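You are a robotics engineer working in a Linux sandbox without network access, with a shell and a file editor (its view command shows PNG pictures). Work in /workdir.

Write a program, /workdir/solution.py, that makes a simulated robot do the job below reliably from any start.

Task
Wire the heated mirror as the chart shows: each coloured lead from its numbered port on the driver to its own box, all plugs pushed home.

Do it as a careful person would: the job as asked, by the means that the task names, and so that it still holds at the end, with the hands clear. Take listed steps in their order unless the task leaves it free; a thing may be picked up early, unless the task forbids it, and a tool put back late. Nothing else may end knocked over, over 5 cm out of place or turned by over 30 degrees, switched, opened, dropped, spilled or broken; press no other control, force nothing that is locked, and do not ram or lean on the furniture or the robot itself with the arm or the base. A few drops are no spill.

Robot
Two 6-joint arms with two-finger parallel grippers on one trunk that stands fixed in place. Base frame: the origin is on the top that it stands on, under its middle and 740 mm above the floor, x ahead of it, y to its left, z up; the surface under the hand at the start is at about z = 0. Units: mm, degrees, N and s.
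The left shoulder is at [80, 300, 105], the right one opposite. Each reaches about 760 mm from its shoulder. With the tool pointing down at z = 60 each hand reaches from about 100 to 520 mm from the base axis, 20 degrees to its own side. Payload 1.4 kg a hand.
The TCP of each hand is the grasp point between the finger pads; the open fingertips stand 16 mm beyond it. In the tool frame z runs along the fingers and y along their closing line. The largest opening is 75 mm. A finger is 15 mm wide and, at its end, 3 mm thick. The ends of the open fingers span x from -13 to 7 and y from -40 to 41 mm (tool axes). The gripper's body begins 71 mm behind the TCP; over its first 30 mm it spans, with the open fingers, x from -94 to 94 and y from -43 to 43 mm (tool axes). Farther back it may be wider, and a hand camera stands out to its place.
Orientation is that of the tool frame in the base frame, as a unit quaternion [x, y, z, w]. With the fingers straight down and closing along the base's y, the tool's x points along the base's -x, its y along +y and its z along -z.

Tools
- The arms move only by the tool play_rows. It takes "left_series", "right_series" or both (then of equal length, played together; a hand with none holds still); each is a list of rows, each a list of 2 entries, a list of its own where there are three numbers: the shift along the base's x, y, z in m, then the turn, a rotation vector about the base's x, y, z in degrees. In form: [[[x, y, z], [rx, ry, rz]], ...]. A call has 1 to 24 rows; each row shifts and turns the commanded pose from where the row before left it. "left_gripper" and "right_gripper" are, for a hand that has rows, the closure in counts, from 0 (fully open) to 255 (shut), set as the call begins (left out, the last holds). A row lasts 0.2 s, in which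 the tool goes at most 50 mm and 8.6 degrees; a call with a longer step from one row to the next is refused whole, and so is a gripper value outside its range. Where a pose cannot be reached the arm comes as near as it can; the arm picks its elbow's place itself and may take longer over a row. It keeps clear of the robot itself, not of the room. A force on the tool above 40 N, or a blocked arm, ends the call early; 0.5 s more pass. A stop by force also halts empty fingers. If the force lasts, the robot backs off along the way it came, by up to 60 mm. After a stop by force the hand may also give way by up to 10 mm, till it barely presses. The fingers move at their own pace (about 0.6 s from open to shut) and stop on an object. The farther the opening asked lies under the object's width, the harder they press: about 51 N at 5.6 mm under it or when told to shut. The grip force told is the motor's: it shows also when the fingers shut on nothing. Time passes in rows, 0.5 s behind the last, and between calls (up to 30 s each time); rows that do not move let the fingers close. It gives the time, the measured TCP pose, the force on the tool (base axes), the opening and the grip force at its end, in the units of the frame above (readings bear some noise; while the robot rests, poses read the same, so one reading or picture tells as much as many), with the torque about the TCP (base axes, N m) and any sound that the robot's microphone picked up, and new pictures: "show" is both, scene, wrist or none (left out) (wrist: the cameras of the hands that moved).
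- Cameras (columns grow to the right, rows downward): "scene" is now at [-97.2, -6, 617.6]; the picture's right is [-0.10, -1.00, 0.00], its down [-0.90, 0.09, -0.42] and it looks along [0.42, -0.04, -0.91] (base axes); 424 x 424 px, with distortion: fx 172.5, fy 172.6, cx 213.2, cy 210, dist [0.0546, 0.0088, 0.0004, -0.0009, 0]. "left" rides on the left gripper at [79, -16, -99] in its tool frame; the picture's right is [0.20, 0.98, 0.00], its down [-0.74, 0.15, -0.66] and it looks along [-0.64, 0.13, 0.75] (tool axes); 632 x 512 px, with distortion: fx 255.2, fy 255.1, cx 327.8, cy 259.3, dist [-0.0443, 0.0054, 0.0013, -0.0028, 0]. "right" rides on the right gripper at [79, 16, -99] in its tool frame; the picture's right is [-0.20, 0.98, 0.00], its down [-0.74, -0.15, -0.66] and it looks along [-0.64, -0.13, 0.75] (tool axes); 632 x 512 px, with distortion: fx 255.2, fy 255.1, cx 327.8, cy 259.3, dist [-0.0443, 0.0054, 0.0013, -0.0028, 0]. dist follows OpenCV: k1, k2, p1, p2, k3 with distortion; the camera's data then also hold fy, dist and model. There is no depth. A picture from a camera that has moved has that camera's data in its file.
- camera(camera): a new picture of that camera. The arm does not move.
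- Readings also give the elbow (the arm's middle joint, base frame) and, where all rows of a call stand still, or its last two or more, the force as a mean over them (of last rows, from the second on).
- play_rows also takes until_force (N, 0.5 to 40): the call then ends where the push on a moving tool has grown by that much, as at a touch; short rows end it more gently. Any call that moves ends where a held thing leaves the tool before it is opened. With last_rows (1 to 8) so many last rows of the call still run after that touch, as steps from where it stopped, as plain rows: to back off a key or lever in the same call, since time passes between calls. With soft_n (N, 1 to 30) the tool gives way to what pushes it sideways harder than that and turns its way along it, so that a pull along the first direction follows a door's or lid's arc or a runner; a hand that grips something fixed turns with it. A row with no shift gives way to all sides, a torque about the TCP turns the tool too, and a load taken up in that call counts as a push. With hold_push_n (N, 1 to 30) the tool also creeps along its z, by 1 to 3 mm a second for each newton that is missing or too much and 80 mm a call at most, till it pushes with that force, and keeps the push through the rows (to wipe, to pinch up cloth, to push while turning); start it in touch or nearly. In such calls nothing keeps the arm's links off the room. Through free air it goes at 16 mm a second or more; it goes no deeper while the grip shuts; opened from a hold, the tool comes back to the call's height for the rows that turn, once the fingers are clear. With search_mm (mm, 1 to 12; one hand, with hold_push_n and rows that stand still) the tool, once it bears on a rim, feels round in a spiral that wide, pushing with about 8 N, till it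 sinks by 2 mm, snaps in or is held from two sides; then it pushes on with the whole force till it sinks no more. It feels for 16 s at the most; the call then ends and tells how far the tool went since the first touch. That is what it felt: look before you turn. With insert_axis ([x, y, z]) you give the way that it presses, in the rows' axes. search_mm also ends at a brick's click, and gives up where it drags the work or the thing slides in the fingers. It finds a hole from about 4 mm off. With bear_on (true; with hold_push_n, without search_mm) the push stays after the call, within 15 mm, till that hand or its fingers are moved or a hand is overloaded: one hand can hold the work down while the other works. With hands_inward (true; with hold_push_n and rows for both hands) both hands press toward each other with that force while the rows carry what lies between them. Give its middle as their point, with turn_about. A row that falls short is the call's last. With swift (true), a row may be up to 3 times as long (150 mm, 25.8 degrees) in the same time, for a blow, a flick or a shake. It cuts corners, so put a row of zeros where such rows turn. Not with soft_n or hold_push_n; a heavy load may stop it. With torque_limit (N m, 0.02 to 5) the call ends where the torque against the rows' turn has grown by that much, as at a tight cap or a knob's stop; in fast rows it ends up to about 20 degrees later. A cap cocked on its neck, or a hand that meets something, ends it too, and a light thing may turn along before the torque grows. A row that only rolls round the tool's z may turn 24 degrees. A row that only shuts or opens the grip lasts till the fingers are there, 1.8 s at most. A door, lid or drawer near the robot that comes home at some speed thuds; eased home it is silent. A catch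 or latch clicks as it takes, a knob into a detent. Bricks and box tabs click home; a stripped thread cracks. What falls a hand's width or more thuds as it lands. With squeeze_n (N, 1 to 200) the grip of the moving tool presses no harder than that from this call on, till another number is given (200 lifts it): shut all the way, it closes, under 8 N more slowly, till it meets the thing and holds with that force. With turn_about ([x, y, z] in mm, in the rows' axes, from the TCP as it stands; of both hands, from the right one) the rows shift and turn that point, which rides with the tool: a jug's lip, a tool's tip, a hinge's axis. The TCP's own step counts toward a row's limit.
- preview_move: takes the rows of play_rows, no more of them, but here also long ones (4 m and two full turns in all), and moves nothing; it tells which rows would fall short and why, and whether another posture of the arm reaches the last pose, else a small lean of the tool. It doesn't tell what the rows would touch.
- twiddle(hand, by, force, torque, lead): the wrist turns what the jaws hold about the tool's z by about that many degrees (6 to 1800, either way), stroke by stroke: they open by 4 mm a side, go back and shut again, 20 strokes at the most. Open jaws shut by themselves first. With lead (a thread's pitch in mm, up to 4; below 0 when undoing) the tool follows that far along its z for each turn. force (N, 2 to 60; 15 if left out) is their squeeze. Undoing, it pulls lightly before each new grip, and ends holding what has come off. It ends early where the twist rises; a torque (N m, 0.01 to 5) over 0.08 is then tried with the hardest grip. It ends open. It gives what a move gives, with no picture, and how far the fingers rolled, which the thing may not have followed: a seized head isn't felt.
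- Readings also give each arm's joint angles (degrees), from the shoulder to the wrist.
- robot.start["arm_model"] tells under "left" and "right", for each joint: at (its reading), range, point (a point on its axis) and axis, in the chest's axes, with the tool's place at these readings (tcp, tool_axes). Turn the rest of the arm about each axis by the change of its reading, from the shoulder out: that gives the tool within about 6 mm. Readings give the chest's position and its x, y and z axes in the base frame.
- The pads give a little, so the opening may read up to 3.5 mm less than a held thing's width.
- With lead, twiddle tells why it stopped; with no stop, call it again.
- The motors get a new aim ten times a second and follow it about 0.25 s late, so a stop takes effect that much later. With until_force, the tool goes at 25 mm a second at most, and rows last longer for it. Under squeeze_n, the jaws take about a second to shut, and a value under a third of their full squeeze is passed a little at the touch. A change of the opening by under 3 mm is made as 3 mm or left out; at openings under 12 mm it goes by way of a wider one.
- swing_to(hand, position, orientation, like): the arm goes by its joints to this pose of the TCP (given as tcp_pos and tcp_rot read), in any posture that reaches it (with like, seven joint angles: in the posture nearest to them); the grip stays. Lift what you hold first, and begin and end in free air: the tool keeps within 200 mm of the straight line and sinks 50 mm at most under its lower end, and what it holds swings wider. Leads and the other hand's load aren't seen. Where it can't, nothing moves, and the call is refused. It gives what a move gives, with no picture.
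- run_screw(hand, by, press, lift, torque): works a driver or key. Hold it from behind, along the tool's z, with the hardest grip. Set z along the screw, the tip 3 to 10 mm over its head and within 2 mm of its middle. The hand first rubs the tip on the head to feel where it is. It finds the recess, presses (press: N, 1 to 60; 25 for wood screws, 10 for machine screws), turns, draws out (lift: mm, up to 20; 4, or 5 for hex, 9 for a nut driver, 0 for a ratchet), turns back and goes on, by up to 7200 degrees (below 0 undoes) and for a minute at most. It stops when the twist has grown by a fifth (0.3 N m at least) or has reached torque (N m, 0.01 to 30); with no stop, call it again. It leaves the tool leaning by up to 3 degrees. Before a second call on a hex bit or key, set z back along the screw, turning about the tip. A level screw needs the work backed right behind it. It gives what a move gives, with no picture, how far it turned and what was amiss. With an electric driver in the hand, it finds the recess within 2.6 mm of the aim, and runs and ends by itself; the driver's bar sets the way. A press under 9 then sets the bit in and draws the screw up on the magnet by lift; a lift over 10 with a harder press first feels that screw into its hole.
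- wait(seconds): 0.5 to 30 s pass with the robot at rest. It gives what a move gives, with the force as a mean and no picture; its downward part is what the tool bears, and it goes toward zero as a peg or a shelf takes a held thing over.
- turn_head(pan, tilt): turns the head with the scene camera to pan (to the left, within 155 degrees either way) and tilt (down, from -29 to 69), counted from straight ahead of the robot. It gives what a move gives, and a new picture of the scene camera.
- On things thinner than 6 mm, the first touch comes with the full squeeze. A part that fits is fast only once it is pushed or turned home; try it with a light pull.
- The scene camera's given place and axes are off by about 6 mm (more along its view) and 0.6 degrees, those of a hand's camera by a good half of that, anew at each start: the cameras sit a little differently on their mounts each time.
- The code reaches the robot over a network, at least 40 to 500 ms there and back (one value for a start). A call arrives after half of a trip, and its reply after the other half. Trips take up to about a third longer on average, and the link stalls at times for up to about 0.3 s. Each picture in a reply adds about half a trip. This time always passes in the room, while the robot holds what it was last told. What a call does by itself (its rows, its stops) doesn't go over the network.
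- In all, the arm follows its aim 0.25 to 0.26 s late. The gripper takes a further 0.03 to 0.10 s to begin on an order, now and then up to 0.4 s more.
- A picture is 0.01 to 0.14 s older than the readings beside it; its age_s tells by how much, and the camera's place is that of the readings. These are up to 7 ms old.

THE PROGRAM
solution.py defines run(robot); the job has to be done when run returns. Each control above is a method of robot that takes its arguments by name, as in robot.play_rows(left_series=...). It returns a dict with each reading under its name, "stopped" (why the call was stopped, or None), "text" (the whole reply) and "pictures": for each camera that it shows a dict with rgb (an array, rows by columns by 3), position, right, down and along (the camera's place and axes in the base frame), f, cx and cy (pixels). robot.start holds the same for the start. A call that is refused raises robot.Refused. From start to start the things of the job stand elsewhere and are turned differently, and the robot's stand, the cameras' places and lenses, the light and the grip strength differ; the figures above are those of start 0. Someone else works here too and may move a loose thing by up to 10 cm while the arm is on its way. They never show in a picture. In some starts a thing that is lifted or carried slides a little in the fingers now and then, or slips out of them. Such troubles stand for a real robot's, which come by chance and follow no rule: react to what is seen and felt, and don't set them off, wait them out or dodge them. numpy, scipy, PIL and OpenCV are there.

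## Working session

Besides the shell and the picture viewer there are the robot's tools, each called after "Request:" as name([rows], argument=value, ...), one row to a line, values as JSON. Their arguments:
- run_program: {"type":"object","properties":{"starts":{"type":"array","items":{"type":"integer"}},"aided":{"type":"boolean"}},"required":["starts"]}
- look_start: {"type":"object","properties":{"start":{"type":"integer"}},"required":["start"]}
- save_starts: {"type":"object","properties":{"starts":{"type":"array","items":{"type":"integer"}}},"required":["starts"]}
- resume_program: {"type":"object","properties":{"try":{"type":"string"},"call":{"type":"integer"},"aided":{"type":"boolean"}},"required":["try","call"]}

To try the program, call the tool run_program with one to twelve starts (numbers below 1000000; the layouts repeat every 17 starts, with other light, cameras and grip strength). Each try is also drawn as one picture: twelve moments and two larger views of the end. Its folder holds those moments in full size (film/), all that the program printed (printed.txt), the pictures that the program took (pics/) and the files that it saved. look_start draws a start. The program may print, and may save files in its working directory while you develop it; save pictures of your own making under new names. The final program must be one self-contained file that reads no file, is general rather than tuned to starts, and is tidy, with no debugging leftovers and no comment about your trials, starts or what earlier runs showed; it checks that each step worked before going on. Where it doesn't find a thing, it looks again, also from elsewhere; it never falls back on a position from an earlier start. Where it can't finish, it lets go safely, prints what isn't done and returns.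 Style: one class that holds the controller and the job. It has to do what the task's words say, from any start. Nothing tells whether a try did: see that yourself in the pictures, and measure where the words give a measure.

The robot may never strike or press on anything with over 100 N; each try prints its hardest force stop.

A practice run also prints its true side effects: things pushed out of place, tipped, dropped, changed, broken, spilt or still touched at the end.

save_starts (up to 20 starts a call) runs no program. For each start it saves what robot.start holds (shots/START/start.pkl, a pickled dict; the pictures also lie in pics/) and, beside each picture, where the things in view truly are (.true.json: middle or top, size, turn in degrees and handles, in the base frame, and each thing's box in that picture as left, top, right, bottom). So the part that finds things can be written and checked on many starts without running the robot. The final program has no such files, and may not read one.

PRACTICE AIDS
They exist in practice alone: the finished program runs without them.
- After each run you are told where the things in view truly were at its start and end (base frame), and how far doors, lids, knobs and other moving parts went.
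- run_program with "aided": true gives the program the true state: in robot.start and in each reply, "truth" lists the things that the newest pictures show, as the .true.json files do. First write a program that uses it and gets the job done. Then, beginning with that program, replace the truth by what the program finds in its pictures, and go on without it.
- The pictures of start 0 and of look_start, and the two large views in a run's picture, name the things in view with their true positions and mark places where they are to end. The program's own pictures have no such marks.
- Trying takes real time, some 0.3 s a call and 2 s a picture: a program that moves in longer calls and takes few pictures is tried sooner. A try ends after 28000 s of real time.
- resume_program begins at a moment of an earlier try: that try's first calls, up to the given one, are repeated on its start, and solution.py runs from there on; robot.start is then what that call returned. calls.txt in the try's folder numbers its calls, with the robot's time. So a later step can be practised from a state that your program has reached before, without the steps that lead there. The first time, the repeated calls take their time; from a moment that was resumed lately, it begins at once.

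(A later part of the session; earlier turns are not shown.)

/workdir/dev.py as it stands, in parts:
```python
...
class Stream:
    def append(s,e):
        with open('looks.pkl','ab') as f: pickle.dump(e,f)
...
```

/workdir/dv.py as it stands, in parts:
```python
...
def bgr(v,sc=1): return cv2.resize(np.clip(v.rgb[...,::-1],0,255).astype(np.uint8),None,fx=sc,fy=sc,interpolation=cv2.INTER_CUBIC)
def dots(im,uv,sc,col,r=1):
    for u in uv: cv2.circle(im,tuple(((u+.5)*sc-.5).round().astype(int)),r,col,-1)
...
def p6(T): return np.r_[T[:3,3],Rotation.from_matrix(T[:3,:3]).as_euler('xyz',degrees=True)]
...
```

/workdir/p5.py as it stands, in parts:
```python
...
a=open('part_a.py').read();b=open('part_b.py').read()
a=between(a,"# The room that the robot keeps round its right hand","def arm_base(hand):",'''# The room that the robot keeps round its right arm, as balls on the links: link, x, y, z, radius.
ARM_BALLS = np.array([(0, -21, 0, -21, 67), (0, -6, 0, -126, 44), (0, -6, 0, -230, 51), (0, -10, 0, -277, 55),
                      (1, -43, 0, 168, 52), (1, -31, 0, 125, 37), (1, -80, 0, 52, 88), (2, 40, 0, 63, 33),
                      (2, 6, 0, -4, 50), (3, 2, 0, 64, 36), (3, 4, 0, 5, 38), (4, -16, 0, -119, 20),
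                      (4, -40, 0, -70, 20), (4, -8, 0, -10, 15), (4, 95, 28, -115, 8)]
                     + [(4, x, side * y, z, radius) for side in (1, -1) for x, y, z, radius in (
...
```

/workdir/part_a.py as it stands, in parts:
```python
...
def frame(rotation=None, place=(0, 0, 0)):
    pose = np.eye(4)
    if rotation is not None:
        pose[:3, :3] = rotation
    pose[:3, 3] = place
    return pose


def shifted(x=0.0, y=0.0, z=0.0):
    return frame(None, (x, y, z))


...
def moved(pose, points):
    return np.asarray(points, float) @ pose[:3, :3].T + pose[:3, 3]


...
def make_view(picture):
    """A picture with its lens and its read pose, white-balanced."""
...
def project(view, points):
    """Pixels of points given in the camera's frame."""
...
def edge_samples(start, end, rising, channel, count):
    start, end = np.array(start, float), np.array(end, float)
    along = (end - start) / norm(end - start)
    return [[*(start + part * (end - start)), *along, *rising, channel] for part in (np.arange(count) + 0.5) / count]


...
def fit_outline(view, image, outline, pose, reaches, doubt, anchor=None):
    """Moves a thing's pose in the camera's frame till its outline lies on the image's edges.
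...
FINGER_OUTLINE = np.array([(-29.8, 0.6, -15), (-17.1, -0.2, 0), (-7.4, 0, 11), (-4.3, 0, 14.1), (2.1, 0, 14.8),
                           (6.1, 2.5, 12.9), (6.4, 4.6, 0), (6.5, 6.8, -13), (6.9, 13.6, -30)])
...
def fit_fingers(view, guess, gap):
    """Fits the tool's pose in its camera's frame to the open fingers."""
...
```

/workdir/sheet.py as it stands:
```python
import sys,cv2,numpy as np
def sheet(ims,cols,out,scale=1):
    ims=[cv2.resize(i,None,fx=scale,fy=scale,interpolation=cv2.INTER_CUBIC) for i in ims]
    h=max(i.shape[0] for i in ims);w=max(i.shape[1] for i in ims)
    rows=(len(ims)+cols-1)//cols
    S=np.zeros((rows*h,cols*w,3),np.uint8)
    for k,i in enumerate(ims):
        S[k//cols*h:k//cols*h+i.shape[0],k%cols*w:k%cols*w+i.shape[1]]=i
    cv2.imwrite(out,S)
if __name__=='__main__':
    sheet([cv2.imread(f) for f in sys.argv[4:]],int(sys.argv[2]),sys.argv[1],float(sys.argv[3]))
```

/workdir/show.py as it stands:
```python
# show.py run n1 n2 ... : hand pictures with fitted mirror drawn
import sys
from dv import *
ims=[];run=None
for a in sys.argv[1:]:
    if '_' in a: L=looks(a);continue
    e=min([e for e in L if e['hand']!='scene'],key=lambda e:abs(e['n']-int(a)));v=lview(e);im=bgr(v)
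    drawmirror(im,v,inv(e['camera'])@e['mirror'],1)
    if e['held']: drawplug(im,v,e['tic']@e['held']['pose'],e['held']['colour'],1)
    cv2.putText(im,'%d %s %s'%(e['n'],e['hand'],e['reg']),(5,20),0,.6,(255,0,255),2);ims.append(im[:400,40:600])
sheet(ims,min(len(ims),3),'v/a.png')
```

View /workdir/v/b.png

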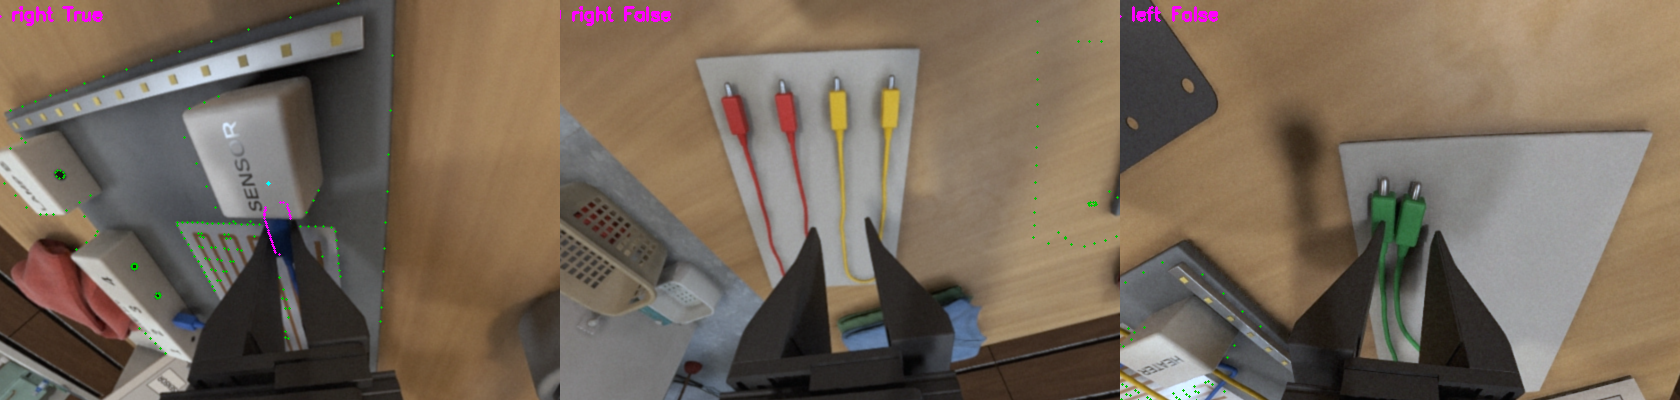

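View /workdir/v/a.png

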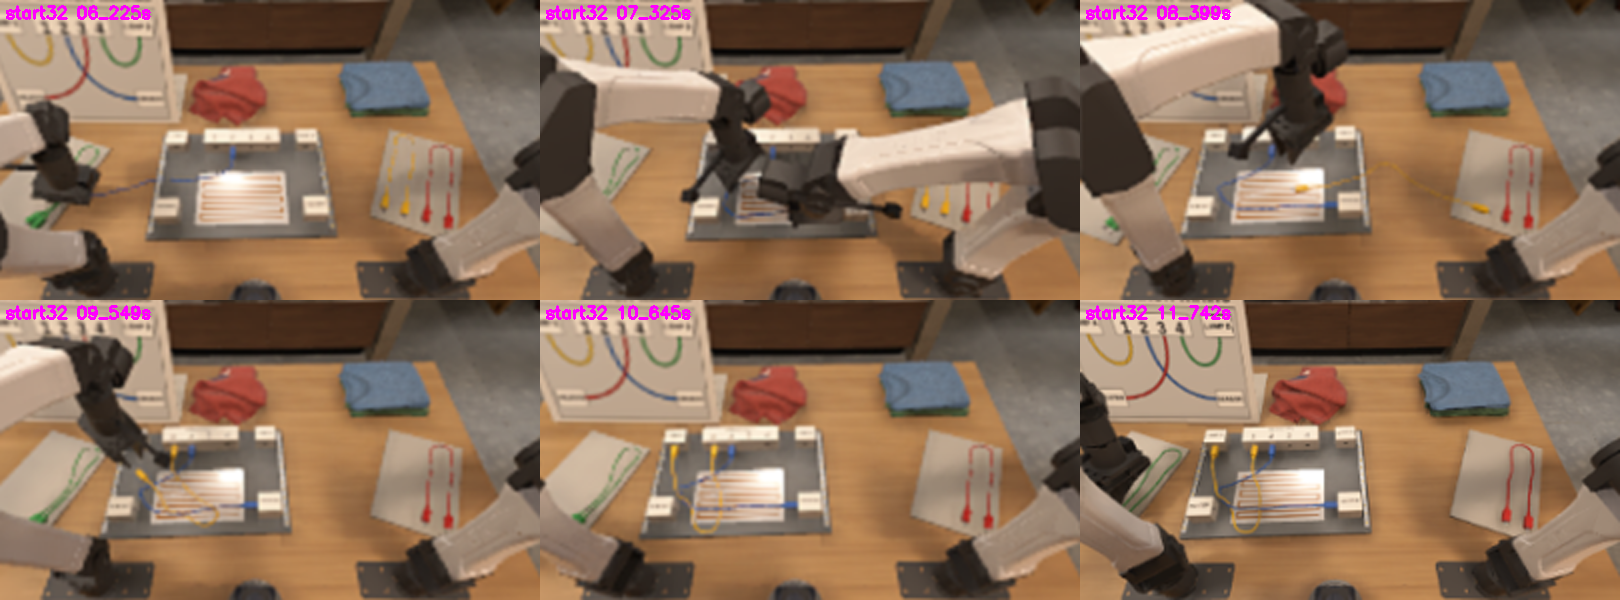

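```bash
cd /workdir && sed -n '/^def fit_outline/,/^def mirror_markings/p' part_a.py; cat > t58.py <<'EOF'
from dv import *
ims=[]
for f in ('010_left','017_right','019_right','021_right'):
    j=json.load(open(f'runs/032_start18/pics/{f}.json'));j['rgb']=cv2.imread(f'runs/032_start18/pics/{f}.png')[...,::-1];v=make_view(j);h=f[4:];s=1 if h=='right' else -1
    R=np.array([[-.2*s,.98,0],[-.74,-.15*s,-.66],[-.64,-.13*s,.75]]).T;cam=frame(Rotation.from_matrix(R).as_matrix(),(79,16*s,-99))
    fit=fit_fingers(v,inv(cam),75.0);print(f,fit.share,fit.good,p6(cam@fit.pose))
    im=bgr(v);dots(im,project(v,moved(fit.pose,finger_outline(75.0)[:,:3])) if 'finger_outline' in dir() else [],1,(255,0,255));ims.append(im[100:450,60:600])
sheet(ims,2,'v/a.png')
EOF
python3 t58.py
```

```text
def fit_outline(view, image, outline, pose, reaches, doubt, anchor=None):
    """Moves a thing's pose in the camera's frame till its outline lies on the image's edges.

    doubt is how far (three shifts, three turns, in the thing's axes) it may lie from anchor.
    Gives the pose, its covariance, the number of samples that fit and their share of those in view.
    """
    anchor = pose if anchor is None else anchor
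    stiffness = 1 / np.r_[doubt[:3], np.radians(doubt[3:])] ** 2
    for reach in reaches:
        points, pixels, normals, weights = find_edges(view, image, outline, pose, reach)
        if len(points) < 6:
            return SimpleNamespace(pose=pose, covariance=np.diag(1 / stiffness), good=0.0, share=0.0)
        for _ in range(2):
            seen = moved(pose, points)
            miss = ((project(view, seen) - pixels) * normals).sum(1)
            scaled = normals * view.f / seen[:, 2:]
            pull = np.c_[scaled, -(scaled * seen[:, :2]).sum(1) / seen[:, 2]] @ pose[:3, :3]
            jacobian = np.c_[pull, np.cross(points, pull)]
            trust = weights / (1 + (miss / (0.5 * reach)) ** 2) ** 2 / (0.35 * reach) ** 2
            off = inv(anchor) @ pose
            off = np.r_[off[:3, 3], cv2.Rodrigues(off[:3, :3])[0].ravel()]
            step = -np.linalg.solve(jacobian.T @ (jacobian * trust[:, None]) + np.diag(stiffness),
                                    jacobian.T @ (trust * miss) + stiffness * off)
            pose = pose @ frame(cv2.Rodrigues(step[3:])[0], step[:3])
    fitting = weights * np.exp(-0.5 * miss ** 2)
    return SimpleNamespace(pose=pose, covariance=inv(jacobian.T @ (jacobian * fitting[:, None]) + np.diag(stiffness)),
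                           good=fitting.sum(), share=fitting.sum() / max(len(points), 12))


# ---------------------------------------------------------------- the gripper
# A finger in the tool's frame, with y counted outward from its pad.

FINGER_OUTLINE = np.array([(-29.8, 0.6, -15), (-17.1, -0.2, 0), (-7.4, 0, 11), (-4.3, 0, 14.1), (2.1, 0, 14.8),
                           (6.1, 2.5, 12.9), (6.4, 4.6, 0), (6.5, 6.8, -13), (6.9, 13.6, -30)])
FINGER_WAIST = [(-29, 0.2, -13), (-29, 7.5, -13), (10, 0.2, -13), (10, 7.5, -13)]
FINGER_PARTS = [np.array(FINGER_WAIST + [(-6, 0.2, 16.5), (-6, 3, 16.5), (6.5, 0.2, 16), (6.5, 3, 16)]),
                np.array(FINGER_WAIST + [(-50, 0.2, -60), (-50, 27, -60), (12, 0.2, -60), (12, 27, -60)])]
GRIPPER_BODY = box_corners((-200, -46, -200), (12, 46, -64))
FINGERTIP = np.array([-1.0, 0.0, 16.0])


def gripper_solids(tool, gap):
    parts = [(part + [0, gap / 2, 0]) * [1, side, 1] for part in FINGER_PARTS for side in (1, -1)]
    return [ConvexHull(moved(tool, part)).equations for part in parts + [GRIPPER_BODY]]


def fit_fingers(view, guess, gap):
    """Fits the tool's pose in its camera's frame to the open fingers."""
    rows = []
    for side in (1, -1):
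        points = (FINGER_OUTLINE + [0, gap / 2, 0]) * [1, side, 1]
        risings = [(-1, -side, 0.3)] * 3 + [(0, 0, 1)] + [(0, side, 0.2)] * 4
        for start, end, rising, count in zip(points, points[1:], risings, (10, 10, 5, 3, 3, 8, 6, 10)):
            rows += edge_samples(start, end, rising, 0, count)
    image, doubt = 0.7 * np.log(view.rgb.max(2) + 10), np.array([4, 4, 4, 0.35, 0.35, 0.35])
    fits = [fit_outline(view, image, np.array(rows), guess @ shifted(*offset), (9, 6, 4, 3, 2), doubt, guess)
            for offset in np.r_[np.zeros((1, 3)), 4 * np.eye(3), -4 * np.eye(3)]]
    return max(fits, key=lambda fit: fit.good)


# ---------------------------------------------------------------- the mirror

def mirror_markings():
010_left 0.9095340282095948 100.04874310305543 [ 0.2 -0.  -3.5 -0.2 -0.1 -0.1]
017_right 0.4567868537560596 50.24655391316656 [ 7.3 -0.1 -3.7  0.1  0.3 -0.1]
019_right 0.43686306977456363 48.054937675202 [ 6.5  0.2 -2.4  0.1  0.2  0. ]
021_right 0.3846069111737431 42.306760229111745 [ 3.7  1.3  2.1 -0.1  0.3  0.1]
```

View /workdir/v/a.png

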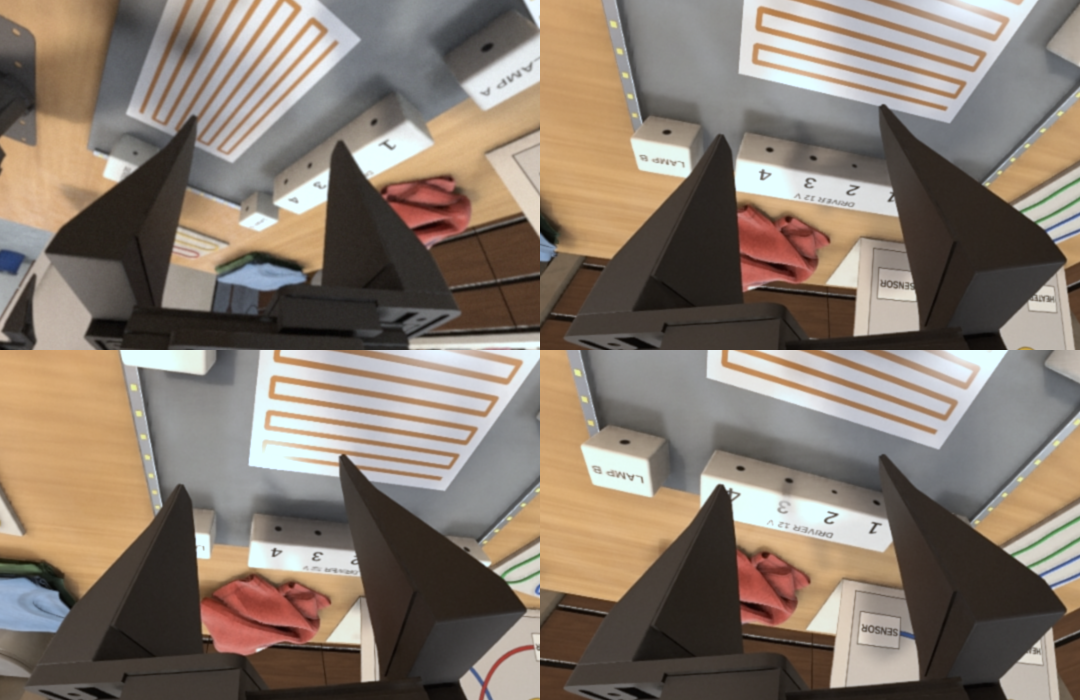

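```bash
cd /workdir && cat > t59.py <<'EOF'
from dv import *
def rows(gap):
    R=[]
    for side in (1,-1):
        points=(FINGER_OUTLINE+[0,gap/2,0])*[1,side,1];risings=[(-1,-side,0.3)]*3+[(0,0,1)]+[(0,side,0.2)]*4
        for start,end,rising,count in zip(points,points[1:],risings,(10,10,5,3,3,8,6,10)): R+=edge_samples(start,end,rising,0,count)
    return np.array(R)
ims=[]
for f in ('017_right','019_right'):
    j=json.load(open(f'runs/032_start18/pics/{f}.json'));print({k:v for k,v in j.items() if k in('f','fy','cx','cy','dist')});j['rgb']=cv2.imread(f'runs/032_start18/pics/{f}.png')[...,::-1];v=make_view(j);s=1
    R=np.array([[-.2*s,.98,0],[-.74,-.15*s,-.66],[-.64,-.13*s,.75]]).T;cam=frame(Rotation.from_matrix(R).as_matrix(),(79,16*s,-99))
    image=0.7*np.log(v.rgb.max(2)+10);rng=np.random.default_rng(0)
    for rot in (.35,1.5):
        F=[fit_outline(v,image,rows(75),inv(cam)@shifted(*rng.normal(0,6,3)),(9,6,4,3,2),np.array([6,6,6,rot,rot,rot]),inv(cam)) for i in range(80)]
        F.sort(key=lambda f:-f.good);print([(round(x.share,2),p6(cam@x.pose)) for x in F[:2]],sum(x.share>F[0].share-.03 for x in F))
    im=bgr(v,2);dots(im,project(v,moved(inv(cam),rows(75)[:,:3])),2,(0,255,0),2);dots(im,project(v,moved(F[0].pose,rows(75)[:,:3])),2,(255,0,255),2);ims.append(im[350:850,250:1150])
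sheet(ims[:1],1,'v/a.png')
EOF
python3 t59.py
```

```text
{'f': 255.2, 'cx': 327.8, 'cy': 259.3, 'fy': 255.1, 'dist': [-0.0443, 0.0054, 0.0013, -0.0028, 0]}
[(np.float64(0.85), array([ 11.4,  -1.4, -11.4,   0.6,   0.3,  -0.3])), (np.float64(0.85), array([ 11.3,  -1.4, -11.4,   0.6,   0.3,  -0.3]))] 3
[(np.float64(0.86), array([ 11.3,  -1.3, -11.2,   0.8,   0.4,  -0.1])), (np.float64(0.86), array([ 11.3,  -1.3, -11.2,   0.8,   0.4,  -0.1]))] 4
{'f': 255.2, 'cx': 327.8, 'cy': 259.3, 'fy': 255.1, 'dist': [-0.0443, 0.0054, 0.0013, -0.0028, 0]}
[(np.float64(0.84), array([ 11.3,  -1.3, -11.4,   0.7,   0.2,  -0.2])), (np.float64(0.84), array([ 11.3,  -1.3, -11.4,   0.7,   0.2,  -0.2]))] 6
[(np.float64(0.84), array([ 11.2,  -1.1, -11.3,   1. ,   0.3,   0.2])), (np.float64(0.84), array([ 11.2,  -1.1, -11.3,   1. ,   0.3,   0.2]))] 8
```

View /workdir/v/a.png

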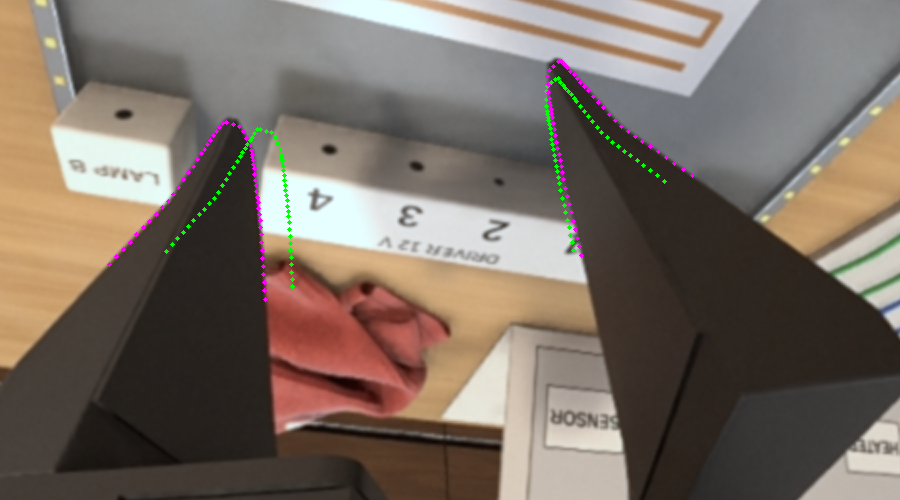

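```bash
cd /workdir && awk '$1>=80 && $1<=100' runs/032_start26/trace.txt | cut -c1-190;  python3 show.py 032_start26 88 92 032_start25 262
```

```text
 82  132  endings LAMP B [ 2.3  inf 12.3  inf  6.4  1.9  8.3  0.6  inf  inf  inf  1.3  1.   inf] [-42   0  30   0 -42 -30 -42   0   0   0   0   0   0   0] calls 8
 84  137     look l 24 0.78 NOREG corr [-0.  0.  0.  0.  0.  0.] F [-1.8, -2.1, -0.9] gap 28.1
 84  137   seek green calls 2 [-49.3 309.3  15.4   1.4  85. ] [(243, 473, 15, 178.0, 90)]
 84  137  plan green LAMP B from [-49.3 309.3  85. ] [5.3 inf inf inf 6.5 5.4 4.6 inf inf inf inf inf inf inf] 6 [ -80.  -60. -120.]
 86  146     look l - NOREG corr [-0.  0. -0.  0.  0. -0.] F [1.2, -1.3, 3.6] gap 28.1
 86  146    plug [229.8 477.2  14.3   0.    5.8  88.7] [(243, 473, 15, 178.0, 90)]
 86  146  plan green LAMP B from [-48.1 308.8  84.9] [5.3 inf inf inf 6.4 5.4 5.5 inf inf inf inf inf inf inf] 0 END lean -42
 88  150     look l - NOREG corr [ 0. -0. -0. -0.  0.  0.] F [-1.3, 1.7, 3.9] gap 28.1
 88  150    plug [230.3 475.9  14.   -0.   -1.8  88.6] [(243, 473, 15, 178.0, 90)]
 90  152     look l - NOREG corr [ 0.  0.  0. -0.  0.  0.] F [-3.7, 1.7, 18.1] gap 28.1
 92  153     look l - NOREG corr [-0.  0.  0. -0.  0.  0.] F [-10.5, 1.1, 31.1] gap 28.1
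 93  154 STOP stopped in row 2 (left hand): the force on the tool passed its limit at 47 N (the readings are from after the stop); the commanded pose is now the measured one
 93  154 SETBACK the left hand was stopped: stopped in row 2 (left hand): the force on the tool passed its limit at 47 N (the readings are from after the stop); the commanded pose is now the
 95  161 ADVANCE green LAMP B
 97  163     look l 23 0.80 NOREG corr [-0.  0. -0. -0.  0.  0.] F [-3.6, -5.4, -5.5] gap 28.1
 97  163   seek green calls 2 [-49.5 309.5  11.4  -0.3  84.8] [(243, 473, 15, 178.0, 90)]
 97  163  plan green LAMP B from [-49.5 309.5  84.8] [5.3 inf inf inf 6.5 5.4 5.3 inf inf inf inf inf inf inf] 0 END lean -42
 99  169     look l - NOREG corr [ 0.  0.  0. -0.  0. -0.] F [2.3, 2.5, 2.6] gap 28.1
 99  169    plug [228.5 478.   13.4   0.   -3.7  88.7] [(243, 473, 15, 178.0, 90)]
 99  169  plan green LAMP B from [-49.3 309.7  84.9] [6.  inf 4.2 inf 6.6 5.4 5.4 inf inf inf inf inf inf inf] 2 [ -80.  -60. -120.]
```

View /workdir/v/a.png

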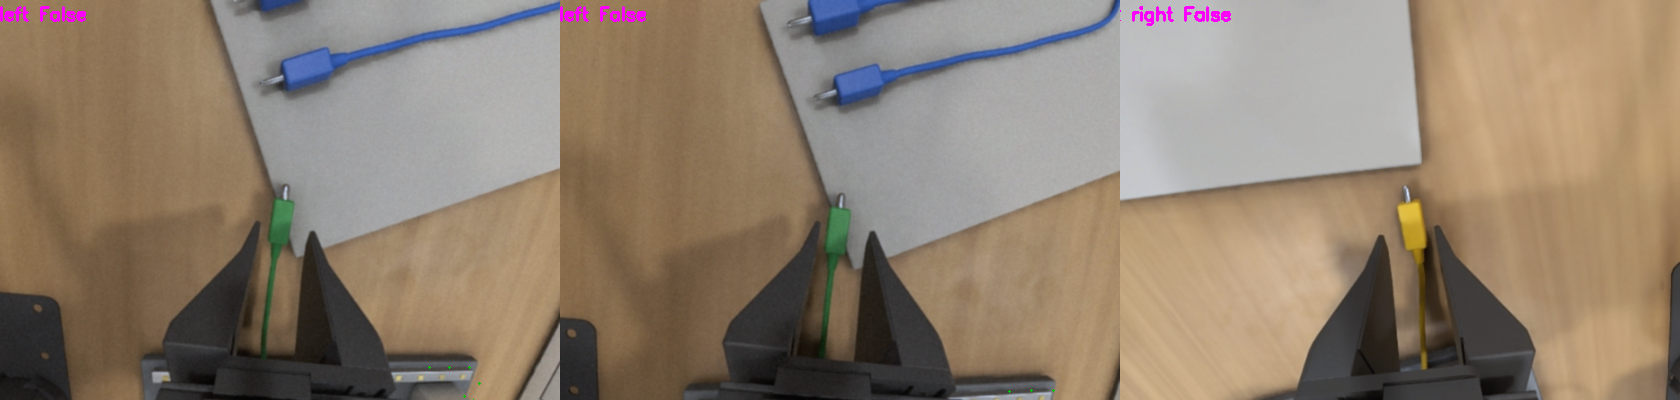

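```bash
cd /workdir && cat > t60.py <<'EOF'
import re,glob,numpy as np
for f in sorted(glob.glob('runs/027_*/trace.txt')+glob.glob('runs/032_*/trace.txt')):
    S={}
    for l in open(f):
        m=re.search(r'ADVANCE (\w+) (.*)',l)
        if m: c,name=m.group(1),m.group(2).strip();S.setdefault(c,dict(spots=[],first=None,partner=None))
        m=re.search(r'seek \w+ calls \d+ \[([^\]]*)\]',l)
        if m:
            p=[round(float(x)) for x in m.group(1).split()];k='first' if name.isdigit() else 'partner'
            if S[c][k] is None: S[c][k]=(p[0],p[1],p[4])
        m=re.search(r'LAY \w+ \w+ \d+ \[([^\]]*)\]',l)
        if m and name.isdigit(): S[c]['spots'].append(tuple(round(float(x)) for x in m.group(1).split()))
    print(f[5:-10],' | '.join('%s %s %s -> %s'%(c[0],v['first'][:2],v['spots'],v['partner']) for c,v in S.items() if c in('green','yellow') and v['partner']).replace(', ',','))
EOF
python3 t60.py
```

```text
027_start0 g (-120,292) [(-95,60,-108),(10,-150,-12),(10,-120,12),(10,-150,-36),(10,45,12),(10,-60,12)] -> (-79,218,117) | y (37,-349) [(-50,-75,132),(10,150,48)] -> (-14,-271,-77)
027_start10 y (-61,-302) [(-50,30,120),(10,150,-12)] -> (-81,-218,-123)
027_start12 y (-85,-303) [(-95,-60,108)] -> (-94,-301,-100) | g (-15,374) [(-65,-15,-132),(10,-150,-48)] -> (-28,268,86)
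027_start13 y (-74,-274) [(-50,-60,120),(10,150,60)] -> (-68,-268,-97) | g (-93,343) [(-50,-45,-120)] -> (-77,314,93)
027_start16 y (-15,-288) [(-65,-60,132),(10,150,72)] -> (-25,-281,-91) | g (5,278) [(-80,-30,-120)] -> (78,259,127)
027_start3 y (-117,-311) [(-95,15,108)] -> (-114,-299,-111) | g (-5,336) [(-20,-90,-96)] -> (-4,307,77)
027_start4 g (-32,245) [(-95,-60,-108),(-5,-105,-108)] -> (90,244,121) | y (-69,-371) [(-35,-75,132),(-20,135,84)] -> (-78,-270,-105)
027_start5 y (-10,-375) [(-95,0,120)] -> (-36,-290,-77) | g (-111,321) [(10,-105,-72)] -> (-89,306,96)
027_start6 g (-96,339) [(-80,-60,-120)] -> (-96,303,101) | y (33,-326) [(-80,-60,132),(10,150,36)] -> (-14,-264,-86)
027_start7 y (22,-342) [(-95,-60,108)] -> (-30,-296,-86) | g (-122,302) [(-35,-15,-120),(10,-135,-60)] -> (-104,278,114)
032_start18 
032_start19 y (-5,-311) [(-80,-60,132)] -> (-34,-306,-81) | g (-95,448) [(-65,15,-156)] -> (-69,306,93)
032_start21 g (-32,243) [(-95,-60,-108)] -> (-51,284,96) | y (-68,-370) [(-35,0,132),(-5,90,72)] -> (-72,-300,-90)
032_start23 y (32,-371) [(-80,-60,132)] -> (96,-247,-119) | g (-99,337) [(10,-45,-108)] -> (-94,309,99)
032_start25 g (-1,308) [(10,-60,-72)] -> (-24,304,78) | y (-94,-358) [(-35,45,108)] -> (-105,-293,-103)
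032_start26 g (-8,323) [(-95,-15,-108)] -> (-49,309,85) | y (-66,-286) [(-5,60,48)] -> (-66,-309,-87)
032_start27 y (-62,-301) [(-95,-60,120)] -> (-76,-305,-93) | g (2,333) [(-80,0,-132),(10,-75,12)] -> (-44,278,81)
032_start28 y (-109,-305) [(-95,-30,108)] -> (-103,-303,-104) | g (-16,314) [(-5,-15,-132),(10,-75,-72)] -> (-20,315,80)
032_start31 y (-104,-368) [(-95,0,108)] -> (-92,-297,-99) | g (-16,339) [(-20,-75,-84)] -> (-34,301,79)
032_start32 y (-71,-312) [(-35,-45,120)] -> (-89,-292,-100)
```

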